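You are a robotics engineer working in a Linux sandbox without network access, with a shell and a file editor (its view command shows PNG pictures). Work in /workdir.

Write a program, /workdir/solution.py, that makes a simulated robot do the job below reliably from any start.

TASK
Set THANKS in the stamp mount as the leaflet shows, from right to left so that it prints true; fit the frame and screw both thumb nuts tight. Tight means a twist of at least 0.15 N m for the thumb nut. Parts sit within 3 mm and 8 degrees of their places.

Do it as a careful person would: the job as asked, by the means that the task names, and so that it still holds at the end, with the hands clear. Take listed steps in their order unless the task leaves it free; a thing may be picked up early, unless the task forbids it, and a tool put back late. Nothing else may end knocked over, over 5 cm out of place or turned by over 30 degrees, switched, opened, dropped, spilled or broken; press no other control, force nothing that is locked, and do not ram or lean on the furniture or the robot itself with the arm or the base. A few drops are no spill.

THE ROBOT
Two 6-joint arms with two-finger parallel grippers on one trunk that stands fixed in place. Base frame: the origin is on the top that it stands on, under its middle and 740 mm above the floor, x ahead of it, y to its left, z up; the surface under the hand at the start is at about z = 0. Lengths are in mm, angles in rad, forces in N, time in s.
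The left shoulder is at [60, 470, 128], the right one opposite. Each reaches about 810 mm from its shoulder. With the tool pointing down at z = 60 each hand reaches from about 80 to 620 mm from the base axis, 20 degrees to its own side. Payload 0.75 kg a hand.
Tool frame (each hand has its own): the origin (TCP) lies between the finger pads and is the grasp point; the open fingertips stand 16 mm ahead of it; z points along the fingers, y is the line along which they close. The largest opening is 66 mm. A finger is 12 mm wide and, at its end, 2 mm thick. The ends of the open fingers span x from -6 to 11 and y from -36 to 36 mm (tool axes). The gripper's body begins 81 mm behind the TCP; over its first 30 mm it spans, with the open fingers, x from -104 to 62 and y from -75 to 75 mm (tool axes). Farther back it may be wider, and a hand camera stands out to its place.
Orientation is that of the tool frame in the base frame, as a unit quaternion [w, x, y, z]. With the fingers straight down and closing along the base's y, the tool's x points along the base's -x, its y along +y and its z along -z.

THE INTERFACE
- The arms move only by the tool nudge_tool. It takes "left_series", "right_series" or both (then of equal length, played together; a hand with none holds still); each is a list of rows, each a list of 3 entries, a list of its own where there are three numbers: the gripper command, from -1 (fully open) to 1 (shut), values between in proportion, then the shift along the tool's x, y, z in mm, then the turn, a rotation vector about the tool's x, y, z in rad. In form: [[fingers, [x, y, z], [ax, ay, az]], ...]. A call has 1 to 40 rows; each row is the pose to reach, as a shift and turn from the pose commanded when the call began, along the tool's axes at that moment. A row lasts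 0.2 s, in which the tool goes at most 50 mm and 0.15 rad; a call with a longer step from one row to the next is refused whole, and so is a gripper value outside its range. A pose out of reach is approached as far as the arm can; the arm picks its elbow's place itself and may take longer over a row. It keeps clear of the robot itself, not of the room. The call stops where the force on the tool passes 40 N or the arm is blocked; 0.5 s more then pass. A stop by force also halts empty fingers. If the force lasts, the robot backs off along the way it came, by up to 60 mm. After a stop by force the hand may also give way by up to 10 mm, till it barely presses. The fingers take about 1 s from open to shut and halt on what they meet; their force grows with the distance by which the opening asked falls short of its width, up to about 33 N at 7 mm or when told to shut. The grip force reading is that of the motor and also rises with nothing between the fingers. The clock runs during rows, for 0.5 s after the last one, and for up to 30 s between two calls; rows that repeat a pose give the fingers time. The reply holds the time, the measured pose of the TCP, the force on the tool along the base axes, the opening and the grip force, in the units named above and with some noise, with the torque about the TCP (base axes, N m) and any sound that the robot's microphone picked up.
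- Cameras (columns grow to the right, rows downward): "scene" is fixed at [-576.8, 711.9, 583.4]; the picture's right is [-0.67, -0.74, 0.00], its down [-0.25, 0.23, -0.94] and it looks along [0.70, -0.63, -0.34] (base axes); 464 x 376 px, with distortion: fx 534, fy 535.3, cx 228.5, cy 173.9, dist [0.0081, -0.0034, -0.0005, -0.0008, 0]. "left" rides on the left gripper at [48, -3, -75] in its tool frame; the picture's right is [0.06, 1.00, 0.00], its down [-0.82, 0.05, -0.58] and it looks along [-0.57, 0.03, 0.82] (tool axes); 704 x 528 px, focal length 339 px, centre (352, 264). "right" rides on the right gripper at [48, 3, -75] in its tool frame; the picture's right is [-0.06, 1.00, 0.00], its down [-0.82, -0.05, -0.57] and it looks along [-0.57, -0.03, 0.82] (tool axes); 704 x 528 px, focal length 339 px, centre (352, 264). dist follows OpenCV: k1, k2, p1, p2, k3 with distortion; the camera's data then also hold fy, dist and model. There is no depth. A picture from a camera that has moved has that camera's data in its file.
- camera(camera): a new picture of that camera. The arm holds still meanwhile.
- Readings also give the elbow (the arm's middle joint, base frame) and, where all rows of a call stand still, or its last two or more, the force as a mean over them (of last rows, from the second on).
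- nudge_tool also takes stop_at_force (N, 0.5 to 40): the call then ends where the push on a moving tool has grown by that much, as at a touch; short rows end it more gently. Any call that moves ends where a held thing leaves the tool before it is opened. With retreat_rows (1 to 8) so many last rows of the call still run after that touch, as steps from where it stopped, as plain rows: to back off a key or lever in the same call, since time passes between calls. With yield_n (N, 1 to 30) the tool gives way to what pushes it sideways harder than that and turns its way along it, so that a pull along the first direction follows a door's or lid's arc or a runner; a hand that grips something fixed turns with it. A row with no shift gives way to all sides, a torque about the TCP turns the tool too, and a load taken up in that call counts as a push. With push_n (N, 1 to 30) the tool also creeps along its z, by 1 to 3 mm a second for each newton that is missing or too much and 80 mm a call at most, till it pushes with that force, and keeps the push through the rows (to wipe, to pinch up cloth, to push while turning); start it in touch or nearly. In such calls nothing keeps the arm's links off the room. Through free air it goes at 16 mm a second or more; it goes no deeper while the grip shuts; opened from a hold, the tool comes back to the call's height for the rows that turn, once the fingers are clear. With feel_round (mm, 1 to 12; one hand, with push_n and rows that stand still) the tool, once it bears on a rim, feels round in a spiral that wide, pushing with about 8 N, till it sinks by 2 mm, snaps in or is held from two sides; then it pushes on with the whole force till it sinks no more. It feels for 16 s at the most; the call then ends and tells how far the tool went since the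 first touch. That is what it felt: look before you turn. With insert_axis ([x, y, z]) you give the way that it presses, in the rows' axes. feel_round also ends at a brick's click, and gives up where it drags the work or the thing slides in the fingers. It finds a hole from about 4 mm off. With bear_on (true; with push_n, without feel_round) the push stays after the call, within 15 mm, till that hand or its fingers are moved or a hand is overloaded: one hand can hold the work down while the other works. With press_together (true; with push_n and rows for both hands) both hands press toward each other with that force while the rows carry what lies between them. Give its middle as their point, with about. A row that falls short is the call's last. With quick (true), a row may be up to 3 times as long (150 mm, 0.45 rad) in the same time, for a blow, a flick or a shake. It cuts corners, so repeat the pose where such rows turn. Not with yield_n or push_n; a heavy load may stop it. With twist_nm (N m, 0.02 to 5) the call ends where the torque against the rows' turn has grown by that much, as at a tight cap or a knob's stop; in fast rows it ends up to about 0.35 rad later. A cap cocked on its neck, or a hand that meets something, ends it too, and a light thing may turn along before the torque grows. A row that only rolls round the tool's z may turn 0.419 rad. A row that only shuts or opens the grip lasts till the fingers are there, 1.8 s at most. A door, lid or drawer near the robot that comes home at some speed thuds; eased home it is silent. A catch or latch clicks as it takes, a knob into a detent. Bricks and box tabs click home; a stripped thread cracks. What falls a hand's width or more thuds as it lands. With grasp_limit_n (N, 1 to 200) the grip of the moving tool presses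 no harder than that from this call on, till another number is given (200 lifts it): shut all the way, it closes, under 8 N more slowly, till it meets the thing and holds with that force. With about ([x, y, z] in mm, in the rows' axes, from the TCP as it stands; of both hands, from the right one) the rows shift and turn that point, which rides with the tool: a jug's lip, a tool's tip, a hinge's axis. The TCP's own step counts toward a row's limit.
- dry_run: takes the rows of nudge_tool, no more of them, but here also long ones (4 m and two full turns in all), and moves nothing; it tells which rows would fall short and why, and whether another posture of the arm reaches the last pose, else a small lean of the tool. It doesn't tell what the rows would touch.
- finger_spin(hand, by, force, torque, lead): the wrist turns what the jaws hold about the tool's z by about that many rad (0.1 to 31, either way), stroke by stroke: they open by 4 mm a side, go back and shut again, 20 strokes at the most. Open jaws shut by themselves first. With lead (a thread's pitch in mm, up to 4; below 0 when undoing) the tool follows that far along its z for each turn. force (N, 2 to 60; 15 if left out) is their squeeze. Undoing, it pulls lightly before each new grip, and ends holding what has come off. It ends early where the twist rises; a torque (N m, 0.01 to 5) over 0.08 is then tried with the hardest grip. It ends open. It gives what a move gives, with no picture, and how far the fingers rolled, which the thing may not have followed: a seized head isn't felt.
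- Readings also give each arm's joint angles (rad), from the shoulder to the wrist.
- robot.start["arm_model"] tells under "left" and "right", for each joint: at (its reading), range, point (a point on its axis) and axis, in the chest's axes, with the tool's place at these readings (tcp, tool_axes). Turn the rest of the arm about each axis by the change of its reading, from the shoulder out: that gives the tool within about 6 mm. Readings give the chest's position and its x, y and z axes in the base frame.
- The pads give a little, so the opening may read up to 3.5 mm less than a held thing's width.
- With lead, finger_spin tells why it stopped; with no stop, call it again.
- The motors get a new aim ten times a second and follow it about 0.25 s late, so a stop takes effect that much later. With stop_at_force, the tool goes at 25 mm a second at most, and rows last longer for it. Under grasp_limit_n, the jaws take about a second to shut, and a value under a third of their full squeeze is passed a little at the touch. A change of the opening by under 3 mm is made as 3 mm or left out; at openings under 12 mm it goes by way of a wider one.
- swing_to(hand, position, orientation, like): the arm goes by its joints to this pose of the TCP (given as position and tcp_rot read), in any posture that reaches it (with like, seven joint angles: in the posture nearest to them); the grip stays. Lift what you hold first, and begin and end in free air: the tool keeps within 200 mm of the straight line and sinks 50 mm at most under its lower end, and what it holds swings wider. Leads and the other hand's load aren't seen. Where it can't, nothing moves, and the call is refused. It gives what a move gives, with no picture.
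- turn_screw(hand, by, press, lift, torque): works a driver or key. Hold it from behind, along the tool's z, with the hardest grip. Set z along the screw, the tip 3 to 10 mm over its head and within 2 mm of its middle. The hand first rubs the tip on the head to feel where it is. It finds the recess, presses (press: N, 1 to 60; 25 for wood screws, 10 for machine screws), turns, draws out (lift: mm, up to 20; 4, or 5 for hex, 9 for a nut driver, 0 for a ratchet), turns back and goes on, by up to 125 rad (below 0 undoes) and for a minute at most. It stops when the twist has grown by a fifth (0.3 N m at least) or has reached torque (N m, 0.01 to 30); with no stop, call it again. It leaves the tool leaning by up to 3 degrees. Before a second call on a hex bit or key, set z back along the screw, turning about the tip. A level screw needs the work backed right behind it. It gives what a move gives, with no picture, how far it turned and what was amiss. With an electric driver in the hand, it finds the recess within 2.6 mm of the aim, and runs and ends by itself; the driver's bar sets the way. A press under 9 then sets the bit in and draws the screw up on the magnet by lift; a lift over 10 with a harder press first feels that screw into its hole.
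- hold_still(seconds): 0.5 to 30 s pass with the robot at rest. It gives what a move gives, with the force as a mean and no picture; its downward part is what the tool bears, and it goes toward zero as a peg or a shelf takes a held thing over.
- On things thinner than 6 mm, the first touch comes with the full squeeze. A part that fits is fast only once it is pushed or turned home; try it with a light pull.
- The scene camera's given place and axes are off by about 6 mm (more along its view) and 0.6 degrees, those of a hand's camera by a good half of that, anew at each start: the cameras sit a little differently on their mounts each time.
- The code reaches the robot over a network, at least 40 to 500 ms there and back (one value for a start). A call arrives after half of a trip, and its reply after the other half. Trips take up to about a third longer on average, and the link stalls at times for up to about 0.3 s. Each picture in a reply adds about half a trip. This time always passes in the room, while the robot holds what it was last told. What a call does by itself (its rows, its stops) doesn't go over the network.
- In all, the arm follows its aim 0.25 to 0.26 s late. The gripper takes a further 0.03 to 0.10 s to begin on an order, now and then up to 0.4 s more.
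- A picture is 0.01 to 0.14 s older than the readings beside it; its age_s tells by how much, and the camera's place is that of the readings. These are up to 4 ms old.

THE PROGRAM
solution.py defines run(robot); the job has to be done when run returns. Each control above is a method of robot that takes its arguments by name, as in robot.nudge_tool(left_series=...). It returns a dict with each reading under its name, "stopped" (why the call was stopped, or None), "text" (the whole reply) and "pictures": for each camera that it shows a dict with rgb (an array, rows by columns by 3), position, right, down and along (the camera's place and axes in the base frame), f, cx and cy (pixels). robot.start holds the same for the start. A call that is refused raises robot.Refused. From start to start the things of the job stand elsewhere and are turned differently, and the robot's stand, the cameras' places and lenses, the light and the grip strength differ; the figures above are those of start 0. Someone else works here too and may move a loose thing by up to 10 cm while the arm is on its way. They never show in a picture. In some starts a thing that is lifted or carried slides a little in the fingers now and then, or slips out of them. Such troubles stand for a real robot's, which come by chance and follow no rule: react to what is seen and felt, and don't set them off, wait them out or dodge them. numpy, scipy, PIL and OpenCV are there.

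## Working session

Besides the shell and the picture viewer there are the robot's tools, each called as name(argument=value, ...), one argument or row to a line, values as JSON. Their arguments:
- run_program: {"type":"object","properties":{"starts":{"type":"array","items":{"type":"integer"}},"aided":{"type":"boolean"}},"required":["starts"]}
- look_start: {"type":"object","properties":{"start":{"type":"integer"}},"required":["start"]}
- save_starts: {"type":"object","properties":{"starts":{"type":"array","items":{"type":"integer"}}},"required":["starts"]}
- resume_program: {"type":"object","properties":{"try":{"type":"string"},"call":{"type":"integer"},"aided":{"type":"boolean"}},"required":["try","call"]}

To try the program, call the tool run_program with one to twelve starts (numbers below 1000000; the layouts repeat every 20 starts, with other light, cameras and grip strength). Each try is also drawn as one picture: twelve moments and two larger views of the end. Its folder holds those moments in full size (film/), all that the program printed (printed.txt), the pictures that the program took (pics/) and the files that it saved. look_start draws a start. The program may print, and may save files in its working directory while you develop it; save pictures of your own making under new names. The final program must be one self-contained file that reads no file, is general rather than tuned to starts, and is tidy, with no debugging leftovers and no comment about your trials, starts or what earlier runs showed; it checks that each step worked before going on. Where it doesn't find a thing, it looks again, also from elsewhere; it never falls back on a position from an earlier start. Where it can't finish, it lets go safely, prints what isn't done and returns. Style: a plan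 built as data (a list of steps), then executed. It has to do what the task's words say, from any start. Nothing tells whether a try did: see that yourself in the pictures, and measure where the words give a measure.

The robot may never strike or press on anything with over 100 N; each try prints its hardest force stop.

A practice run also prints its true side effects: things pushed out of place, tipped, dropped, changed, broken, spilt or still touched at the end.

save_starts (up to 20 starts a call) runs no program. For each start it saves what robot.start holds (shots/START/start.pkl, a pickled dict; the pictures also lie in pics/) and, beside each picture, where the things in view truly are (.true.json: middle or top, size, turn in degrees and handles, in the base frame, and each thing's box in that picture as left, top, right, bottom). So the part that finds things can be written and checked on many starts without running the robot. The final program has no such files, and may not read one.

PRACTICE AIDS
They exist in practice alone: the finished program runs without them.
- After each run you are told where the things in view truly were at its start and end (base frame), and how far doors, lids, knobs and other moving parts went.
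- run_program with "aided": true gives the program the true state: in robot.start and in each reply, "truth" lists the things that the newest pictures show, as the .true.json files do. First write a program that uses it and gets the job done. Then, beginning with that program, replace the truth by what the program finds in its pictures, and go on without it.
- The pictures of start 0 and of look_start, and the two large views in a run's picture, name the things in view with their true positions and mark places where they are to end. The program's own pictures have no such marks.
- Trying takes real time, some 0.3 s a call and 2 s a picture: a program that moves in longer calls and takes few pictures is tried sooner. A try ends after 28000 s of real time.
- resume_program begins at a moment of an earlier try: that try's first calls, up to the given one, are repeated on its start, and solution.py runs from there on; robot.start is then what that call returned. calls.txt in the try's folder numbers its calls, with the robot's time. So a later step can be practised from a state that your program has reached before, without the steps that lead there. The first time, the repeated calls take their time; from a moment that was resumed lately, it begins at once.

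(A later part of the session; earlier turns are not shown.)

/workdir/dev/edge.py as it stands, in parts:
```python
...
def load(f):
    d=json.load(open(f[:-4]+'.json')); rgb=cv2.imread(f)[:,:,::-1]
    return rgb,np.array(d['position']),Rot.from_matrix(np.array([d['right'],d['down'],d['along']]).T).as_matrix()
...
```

View /tmp/v.png

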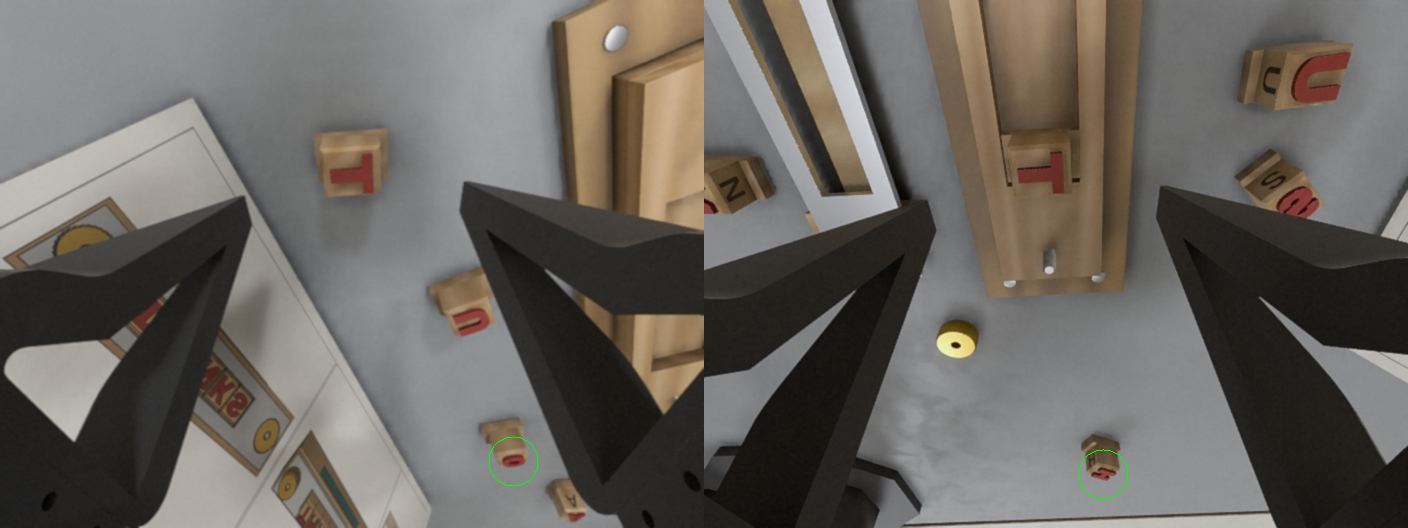

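```bash
cd /workdir; awk '/STEP 11 /{f=1} /STEP 14 /{f=0} f' runs/021_start7/notes.txt | grep -v "^\S* \S* \S* mount\|fitted [THANKS] " | sed "s/'336,2[0-9],35[^']*'//; s/; the commanded.*//" | cut -c1-150; python3 - <<'E'
import pickle,numpy as np
for r,ks in (('021_start7',(366,367,386,387)),('020_start2',(225,226))):
    log,_=pickle.load(open(f'runs/{r}/log.pkl','rb'))
    for k in ks:
        m,kw,rep=log[k]; h='left' if 'left_series' in kw else 'right'; s=kw[h+'_series']
        print(r,k,h,len(s),np.round(s[-1][1]),rep[h+'_position'],rep[h+'_width'],[(t['centre'],t['tilt']) for t in rep['truth'] if t['name']=='thumb nut'])
E
```

```text
[359 p57 669s] ==== STEP 11 fit second nut
[359 p57 669s] approach second nut right 2.24 <466.9 -11.9 19.5 y30.0 t12.8,7.3> relay
[363 p58 680s] spot second nut <467.7 -11.4 -0.0 y0.0 t-0.0,0.0> 70 0.79 ['466,-10,6/138/0', ]
[366 p58 685s] take second nut (1.3 -1.5 1.5 | 0.4 0.0 0.0) 24.40 28.80
[366 p58 685s] relay <252.0 -76.0 0.0 y150.0 t0.0,0.0>
[367 p58 688s] REPLY nudge_tool stopped in row 7 (right hand): the held thing left the tool
[367 p58 688s] TROUBLE fit second nut the right hand did not get through its move: stopped in row 7 (right hand): the held thing left the tool
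[369 p58 690s] ==== STEP 12 fit second nut
[369 p58 690s] approach second nut right 2.24 <467.0 -11.8 19.9 y30.0 t12.8,7.4> relay
[372 p59 694s] found second nut <479.8 -2.1 -0.5 y0.0 t-0.1,0.1> 0.86 ['478,-1,6/129/0', ]
[372 p59 694s] spot second nut <479.8 -2.0 -0.5 y0.0 t-0.1,0.2> 80 0.90 ['478,-1,6/129/0', ]
[372 p59 694s] approach second nut left 2.24 <476.1 4.4 17.6 y120.0 t7.4,-12.8> relay
[378 p60 708s] spot second nut <479.8 -2.8 -0.7 y-0.0 t0.1,-0.1> 76 0.92 ['478,-1,6/129/0', ]
[380 p60 711s] settle off (-0.1 1.8 1.7 | -0.3 0.0 0.2)
[382 p60 714s] settle off (3.0 1.3 -3.8 | -0.3 0.4 0.5)
[385 p60 718s] take second nut (1.2 0.5 -1.1 | -0.0 0.2 0.3) 24.40 28.80
[385 p60 718s] relay <168.0 56.0 0.0 y0.0 t0.0,0.0>
[387 p60 724s] REPLY nudge_tool stopped in row 14 (left hand): the held thing left the tool
[387 p60 724s] TROUBLE fit second nut the left hand did not get through its move: stopped in row 14 (left hand): the held thing left the tool
[390 p60 727s] ==== STEP 13 fit second nut
[417 p73 757s] found second nut <414.6 50.2 0.0 y0.0 t-0.1,0.1> 0.86 ['412,52,6/48/0', ]
[417 p73 757s] approach second nut left 1.20 <417.5 52.0 18.8 y30.0 t0.1,-0.1> relay
[421 p74 769s] spot second nut <413.5 50.5 0.2 y0.0 t-0.0,-0.0> 66 0.75 ['412,52,6/48/0', ]
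[424 p74 773s] take second nut (-0.2 0.1 0.5 | 0.1 -0.1 -0.3) 24.40 28.20
[424 p74 773s] relay <168.0 56.0 0.0 y60.0 t0.0,0.0>
[428 p75 780s] held second nut (0.6 0.5 -0.9 | 0.0 -0.1 0.0) 66 0.93 <166.8 56.0 31.0 y60.2 t0.0,-0.0> ['165,59,37/108/0', ] 24.40
[430 p75 783s]   lower (-0.4 0.4 3.1 | 0.1 0.1 0.0) [-0.2, -3.5, 9.2] ['166,58,6/106/0', ]
[431 p75 784s]   lower (-0.6 0.3 2.9 | -0.0 0.2 0.1) [-0.7, -1.9, 15.4] ['166,58,6/106/0', ]
[432 p75 785s]   lower (-0.7 0.1 2.8 | -0.1 0.4 0.1) [-0.8, -1.3, 15.8] ['166,58,6/106/0', ]
[434 p75 788s] approach second nut right 0.00 <167.5 59.0 18.8 y90.1 t-0.1,-0.4> direct
[438 p76 798s] spot second nut <167.0 56.3 -0.9 y0.0 t0.0,0.2> 78 0.89 ['166,58,6/106/0', ]
[440 p76 801s] settle off (1.0 1.4 2.6 | -0.7 0.3 -0.0)
[442 p76 804s] settle off (-0.3 -0.1 -1.6 | -0.3 0.1 -0.1)
[444 p76 806s] settle off (0.6 -0.4 2.6 | -0.3 0.4 -0.1)
[446 p76 810s] settle off (0.5 0.6 2.3 | -0.4 0.4 -0.2)
[448 p76 812s] settle off (0.4 0.2 1.6 | -0.4 0.4 -0.2)
[449 p76 813s] take second nut (0.4 0.2 1.6 | -0.4 0.4 -0.2) 24.40 29.40
[453 p77 819s] held second nut (-0.3 0.3 -0.2 | 0.1 -0.1 -0.0) 60 0.88 <335.8 -163.6 63.9 y60.1 t0.3,0.2> ['335,-163,70/106/0', ] 24.30
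[455 p78 822s] held second nut (-0.2 -0.2 0.5 | -0.1 0.1 0.0) 64 0.93 <335.1 -165.4 41.0 y59.5 t0.9,0.2> ['334,-164,46/105/1', ] 24.30
[456 p78 826s]   lower (1.0 0.6 0.3 | 0.6 0.3 0.1) [0.8, 3.7, 6.9] ['334,-163,41/105/1', '334,21,35/89/0']
[458 p78 835s] stroke 3.26 <336.9 -165.7 51.7 y-97.2 t-0.8,0.0> 24.40 ([6.4, 5.2, 8.4], [-0.14, 0.21, 0.08]) 34.58 ['336,-161,41/-82/0', '335,23,35/90
021_start7 366 right 1 [0. 0. 0.] [465.7, -14.9, 17.5] 24.4 [([466.0, -11.0, 6.0], 0), ([336.0, 21.0, 35.0], 0)]
021_start7 367 right 7 [-25.   6. -98.] [464.5, -14.0, 89.6] 0.0 [([478.0, -1.0, 6.0], 0), ([336.0, 21.0, 35.0], 0)]
021_start7 386 left 6 [ 13.  -0. -49.] [472.5, 1.2, 81.1] 24.4 [([475.0, -2.0, 69.0], 1), ([336.0, 21.0, 35.0], 0)]
021_start7 387 left 20 [-79.  97. -37.] [389.1, 15.2, 80.6] 0.0 [([412.0, 52.0, 6.0], 0), ([336.0, 21.0, 35.0], 0)]
020_start2 225 right 1 [0. 0. 0.] [154.2, 75.5, 18.9] 24.8 [([155.0, 70.0, 6.0], 0), ([427.0, -10.0, 6.0], 0)]
020_start2 226 right 6 [  1.   7. -99.] [153.9, 75.5, 91.1] 0.0 [([156.0, 59.0, 6.0], 0), ([427.0, -10.0, 6.0], 0)]
```

```bash
cd /workdir; grep -h "settle off\|grip (" runs/021_start11/notes.txt | cut -c1-75 | head -20; awk '/STEP 11 /{f=1} /STEP 12 /{f=0} f' runs/021_start100/notes.txt | grep "held\|lower\|mount (" | sed "s/'33.,-\?[0-9]*,35[^']*'//" | cut -c1-150;  awk '/STEP 8 /{f=1} /STEP 9 /{f=0} f' runs/021_start7/notes.txt | grep "held\|lower\|mount (\|let go" | cut -c1-150
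```

```text
[251 p57 461s] settle off (-1.1 0.9 3.5 | -0.3 -0.6 0.3)
[253 p57 464s] grip (1.0 -0.7 -1.2 | 0.1 0.2 -0.1) ['471,142,6/24/0', '336,
[262 p57 491s] settle off (0.8 0.1 -4.0 | 0.3 0.2 0.3)
[264 p57 494s] settle off (-0.4 0.3 2.5 | 0.1 0.1 0.0)
[266 p57 498s] settle off (-1.3 0.3 3.5 | -0.0 -0.3 0.1)
[268 p57 501s] grip (0.5 -0.2 0.3 | 0.1 0.2 -0.0) ['471,142,6/24/0', '336,2
[277 p57 531s] settle off (0.1 -0.6 -2.7 | 0.1 0.2 0.1)
[279 p57 533s] settle off (0.3 0.7 2.1 | 0.1 0.1 -0.1)
[281 p57 537s] settle off (0.3 0.4 -2.1 | 0.1 0.3 0.3)
[283 p57 540s] grip (0.2 -0.3 -1.9 | 0.2 0.1 0.0) ['471,142,6/24/0', '336,2
[292 p57 567s] grip (1.0 -0.4 0.9 | -0.1 0.1 0.1) ['471,142,6/24/0', '336,2
[301 p57 594s] settle off (0.7 -0.7 -3.8 | 0.2 0.2 0.2)
[303 p57 597s] grip (-0.5 0.4 1.4 | 0.1 0.2 -0.1) ['471,142,6/24/0', '336,2
[312 p57 624s] grip (0.3 0.4 -0.4 | 0.1 0.2 -0.1) ['471,142,6/24/0', '336,2
[321 p57 650s] grip (-0.4 0.3 1.4 | 0.1 0.2 0.0) ['471,142,6/24/0', '336,23
[336 p57 678s] grip (0.6 1.3 -0.4 | 0.1 0.3 0.2) ['471,142,6/24/0', '336,23
[386 p64 788s] grip (0.2 0.4 -1.1 | 0.1 0.3 0.0) ['336,-162,41/-80/0', '336
[395 p64 817s] grip (0.4 0.6 -1.2 | 0.1 0.3 0.1) ['336,-161,40/-17/0', '336
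[404 p64 847s] grip (-0.7 -0.0 -0.3 | -0.1 -0.1 0.0) ['336,-161,39/46/0', '
[413 p64 877s] grip (0.2 0.8 -0.7 | 0.2 0.2 0.2) ['336,-161,38/109/0', '336
[335 p53 643s] held second nut (0.5 1.0 1.0 | 0.1 -0.0 -0.0) 58 0.84 <328.4 -167.6 65.0 y28.7 t0.2,-0.2> ['331,-164,71/-165/0', ] 24.50
[335 p53 643s] mount (0.1 -1.3 0.2 | 0.0 -0.4 -0.6) 590 0.82
[337 p54 646s] held second nut (-0.2 -0.2 0.4 | -0.2 0.2 -0.0) 64 0.93 <329.3 -170.0 45.3 y28.4 t0.1,0.6> ['332,-166,51/-166/0', ] 24.50
[337 p54 646s] mount (-0.0 -1.2 -0.1 | 0.0 -0.4 -0.6) 576 0.82
[338 p54 649s]   lower (-1.7 -1.0 6.4 | 0.0 0.4 -0.3) [1.5, 2.1, 3.7] ['332,-166,47/-166/0', ]
[339 p54 651s]   lower (-1.4 -1.0 4.9 | 0.2 0.4 -0.3) [0.7, 2.6, 11.5] ['333,-166,46/-166/0', ]
[340 p54 652s]   lower (-1.1 -0.9 4.4 | 0.2 0.2 -0.2) [0.0, 0.3, 15.9] ['333,-166,46/-166/2', ]
[341 p54 653s]   lower (-0.8 -0.8 4.4 | 0.2 0.1 -0.3) [1.0, 0.6, 16.2] ['333,-166,46/-166/2', ]
[343 p55 654s] held second nut (-0.1 -0.1 0.4 | 0.5 -0.3 0.0) 53 0.77 <331.4 -168.9 46.0 y28.3 t-0.6,-0.9> ['334,-165,52/-166/2', ] 24.50
[343 p55 654s] mount (0.4 -1.0 0.1 | 0.0 -0.4 -0.5) 574 0.83
[344 p55 658s]   lower (-1.0 -0.3 8.1 | -0.0 -0.1 -0.1) [-5.4, -7.3, -0.8] ['333,-165,49/-166/1', ]
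[345 p55 659s]   lower (-1.8 -0.3 4.7 | -0.0 -0.1 -0.2) [0.9, 1.3, 6.0] ['332,-165,46/-166/1', ]
[346 p55 660s]   lower (-1.5 -0.2 4.5 | 0.0 -0.3 -0.2) [0.7, 1.4, 15.8] ['333,-165,46/-166/2', ]
[347 p55 661s]   lower (-1.2 0.0 4.4 | 0.0 -0.4 -0.2) [0.9, -1.3, 16.0] ['333,-165,46/-166/2', ]
[349 p56 663s] held second nut (-0.0 -0.1 0.2 | 0.2 -0.1 0.0) 58 0.84 <330.0 -166.3 44.8 y28.7 t-0.4,-0.4> ['332,-162,51/-166/1', ] 24.50
[349 p56 663s] mount (0.4 -0.6 -0.1 | 0.0 -0.4 -0.5) 560 0.80
[350 p56 666s]   lower (0.6 1.6 6.9 | 0.3 -0.2 0.4) [-4.5, -5.5, 0.7] ['333,-161,48/-165/1', ]
[351 p56 667s]   lower (-0.2 1.2 5.0 | 0.0 -0.3 0.4) [-1.6, -1.3, 5.5] ['333,-162,46/-165/1', ]
[352 p56 668s]   lower (-0.2 1.2 4.9 | 0.0 -0.3 0.4) [0.9, 2.2, 11.4] ['333,-162,46/-165/1', ]
[353 p56 669s]   lower (-0.1 1.2 4.8 | 0.0 -0.3 0.4) [0.1, 1.5, 14.7] ['333,-162,46/-165/1', ]
[355 p57 671s] held second nut (0.0 0.0 -0.0 | 0.1 -0.1 0.0) 63 0.91 <331.0 -168.5 46.2 y28.7 t-0.5,-0.2> ['333,-164,52/-166/1', ] 24.50
[355 p57 671s] mount (0.6 -0.9 0.2 | -0.0 -0.4 -0.4) 578 0.83
[356 p57 674s]   lower (1.1 -0.1 10.8 | 0.2 -0.4 0.1) [-4.6, -4.1, 1.5] ['335,-164,52/-166/2', ]
[357 p57 675s]   lower (-1.5 -1.3 6.7 | 0.1 -0.0 0.1) [1.0, 2.7, 4.4] ['333,-167,48/-166/1', ]
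[358 p57 676s]   lower (-1.2 -1.0 4.8 | 0.1 -0.0 0.1) [-0.6, -0.7, 8.5] ['334,-166,46/-166/1', ]
[359 p57 677s]   lower (-1.0 -1.0 4.7 | -0.1 -0.1 0.1) [-2.4, -0.3, 16.0] ['334,-166,46/-166/1', ]
[360 p57 678s]   lower (-0.6 -0.9 4.2 | 0.1 -0.1 0.1) [0.2, 1.0, 15.5] ['334,-166,46/-165/2', ]
[362 p58 680s] held second nut (-0.1 -0.1 0.4 | 0.7 -0.4 -0.0) 59 0.86 <332.0 -168.1 45.8 y28.7 t-0.4,-0.7> ['334,-164,51/-165/2', ] 24.50
[362 p58 680s] mount (0.7 -0.7 -0.0 | 0.0 -0.4 -0.4) 569 0.82
[363 p58 683s]   lower (-0.3 -0.1 8.7 | -0.0 -0.2 0.0) [-4.5, -6.8, -0.2] ['335,-164,49/-165/2', ]
[364 p58 684s]   lower (-0.3 -0.1 5.2 | -0.1 -0.1 -0.1) [0.8, 0.7, 5.8] ['335,-164,46/-166/2', ]
[365 p58 685s]   lower (0.2 0.8 2.5 | -0.0 -0.3 0.1) [0.0, 2.2, 3.7] ['335,-163,43/-165/2', ]
[366 p58 686s]   lower (-0.3 1.1 0.8 | -0.1 -0.2 0.0) [3.3, 3.5, 7.3] ['334,-163,42/-165/1', '335,21,36/-29/1']
[367 p58 688s]   lower (-0.1 1.0 0.6 | -0.1 -0.2 0.0) [0.1, 0.4, 7.1] ['335,-163,41/-166/0', ]
[218 p47 355s] held frame (0.3 0.4 0.4 | -0.1 -0.3 -0.1) 168 0.86 <337.3 -72.3 59.0 y-0.2 t-0.3,0.1> ['337,-71,61/-90/0'] 41.10
[218 p47 355s] mount (-1.2 -2.1 0.5 | 0.2 -0.3 0.2) 280 0.82
[220 p48 358s] held frame (-0.0 -0.0 0.0 | 0.0 -0.2 -0.0) 173 0.88 <335.3 -74.7 47.4 y0.3 t-0.5,-0.1> ['335,-73,50/-90/1'] 41.10
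[220 p48 358s] mount (-1.5 -2.1 0.5 | 0.2 -0.1 0.2) 253 0.80
[221 p48 360s]   lower (0.3 -1.6 8.3 | 0.0 0.0 -0.1) [-0.5, -0.3, 3.2] ['335,-74,46/-90/1']
[222 p48 362s]   lower (0.7 -1.1 5.7 | 0.0 0.0 -0.1) [1.0, 1.5, 4.1] ['335,-73,43/-90/1']
[223 p48 363s]   lower (0.7 -1.4 5.2 | 0.0 0.0 -0.1) [3.9, 5.0, 12.9] ['335,-73,42/-90/1']
[224 p48 364s]   lower (0.8 -1.1 5.1 | 0.2 -0.1 0.1) [3.4, 3.7, 15.5] ['335,-73,42/-90/0']
[226 p49 366s] held frame (0.0 -0.0 0.1 | -0.6 -0.2 -0.1) 176 0.90 <335.8 -73.9 48.7 y0.3 t-0.5,0.3> ['335,-72,51/-90/0'] 41.10
[226 p49 366s] mount (-1.4 -2.1 0.4 | 0.1 -0.1 0.3) 240 0.76
[227 p49 368s]   lower (0.6 -0.2 13.5 | 0.2 -0.0 -0.1) [6.1, 9.5, -1.4] ['335,-72,51/-90/1']
[228 p49 370s]   lower (0.2 -1.3 9.8 | 0.0 0.1 -0.1) [1.5, 2.3, 3.9] ['335,-73,47/-90/1']
[229 p49 371s]   lower (-0.2 -1.8 5.7 | -0.1 0.1 -0.0) [-0.4, 0.1, 3.0] ['335,-74,43/-90/1']
[230 p49 372s]   lower (0.5 -1.2 5.0 | 0.0 -0.0 -0.0) [0.4, 1.9, 10.7] ['335,-73,43/-90/1']
[231 p49 373s]   lower (0.6 -1.1 4.7 | 0.1 -0.1 -0.0) [3.2, 4.7, 15.6] ['335,-73,42/-90/0']
[233 p50 375s] held frame (0.0 -0.1 0.4 | -0.5 -0.3 -0.1) 172 0.88 <336.1 -73.4 49.0 y0.2 t-0.6,0.3> ['335,-72,51/-90/0'] 41.10
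[233 p50 375s] mount (-1.2 -2.0 0.3 | 0.1 -0.0 0.2) 240 0.76
[234 p50 378s]   lower (-0.0 -0.6 10.1 | -0.1 -0.1 -0.1) [1.2, 1.8, 2.5] ['335,-72,47/-90/0']
[235 p50 379s]   lower (0.4 -1.2 7.1 | -0.1 0.0 -0.1) [0.8, 1.0, 4.1] ['335,-72,44/-90/1']
[236 p50 380s]   lower (-0.3 -1.4 5.2 | -0.1 0.0 -0.2) [0.8, 1.5, 10.3] ['335,-73,43/-90/1']
[237 p50 381s]   lower (0.3 -0.7 1.3 | 0.1 0.0 -0.1) [0.7, 3.8, 2.7] ['335,-72,39/-90/1']
[238 p50 383s]   lower (0.1 -0.8 -0.5 | 0.2 0.0 -0.1) [1.7, 2.7, 8.6] ['335,-72,37/-90/1']
[238 p50 383s] frame let go (0.1 0.1 8.1 | 0.2 0.3 -0.1) ['335,-72,37/-90/1']
[241 p51 385s] mount (-0.2 -2.0 0.6 | 0.0 0.3 0.1) 333 0.77
```

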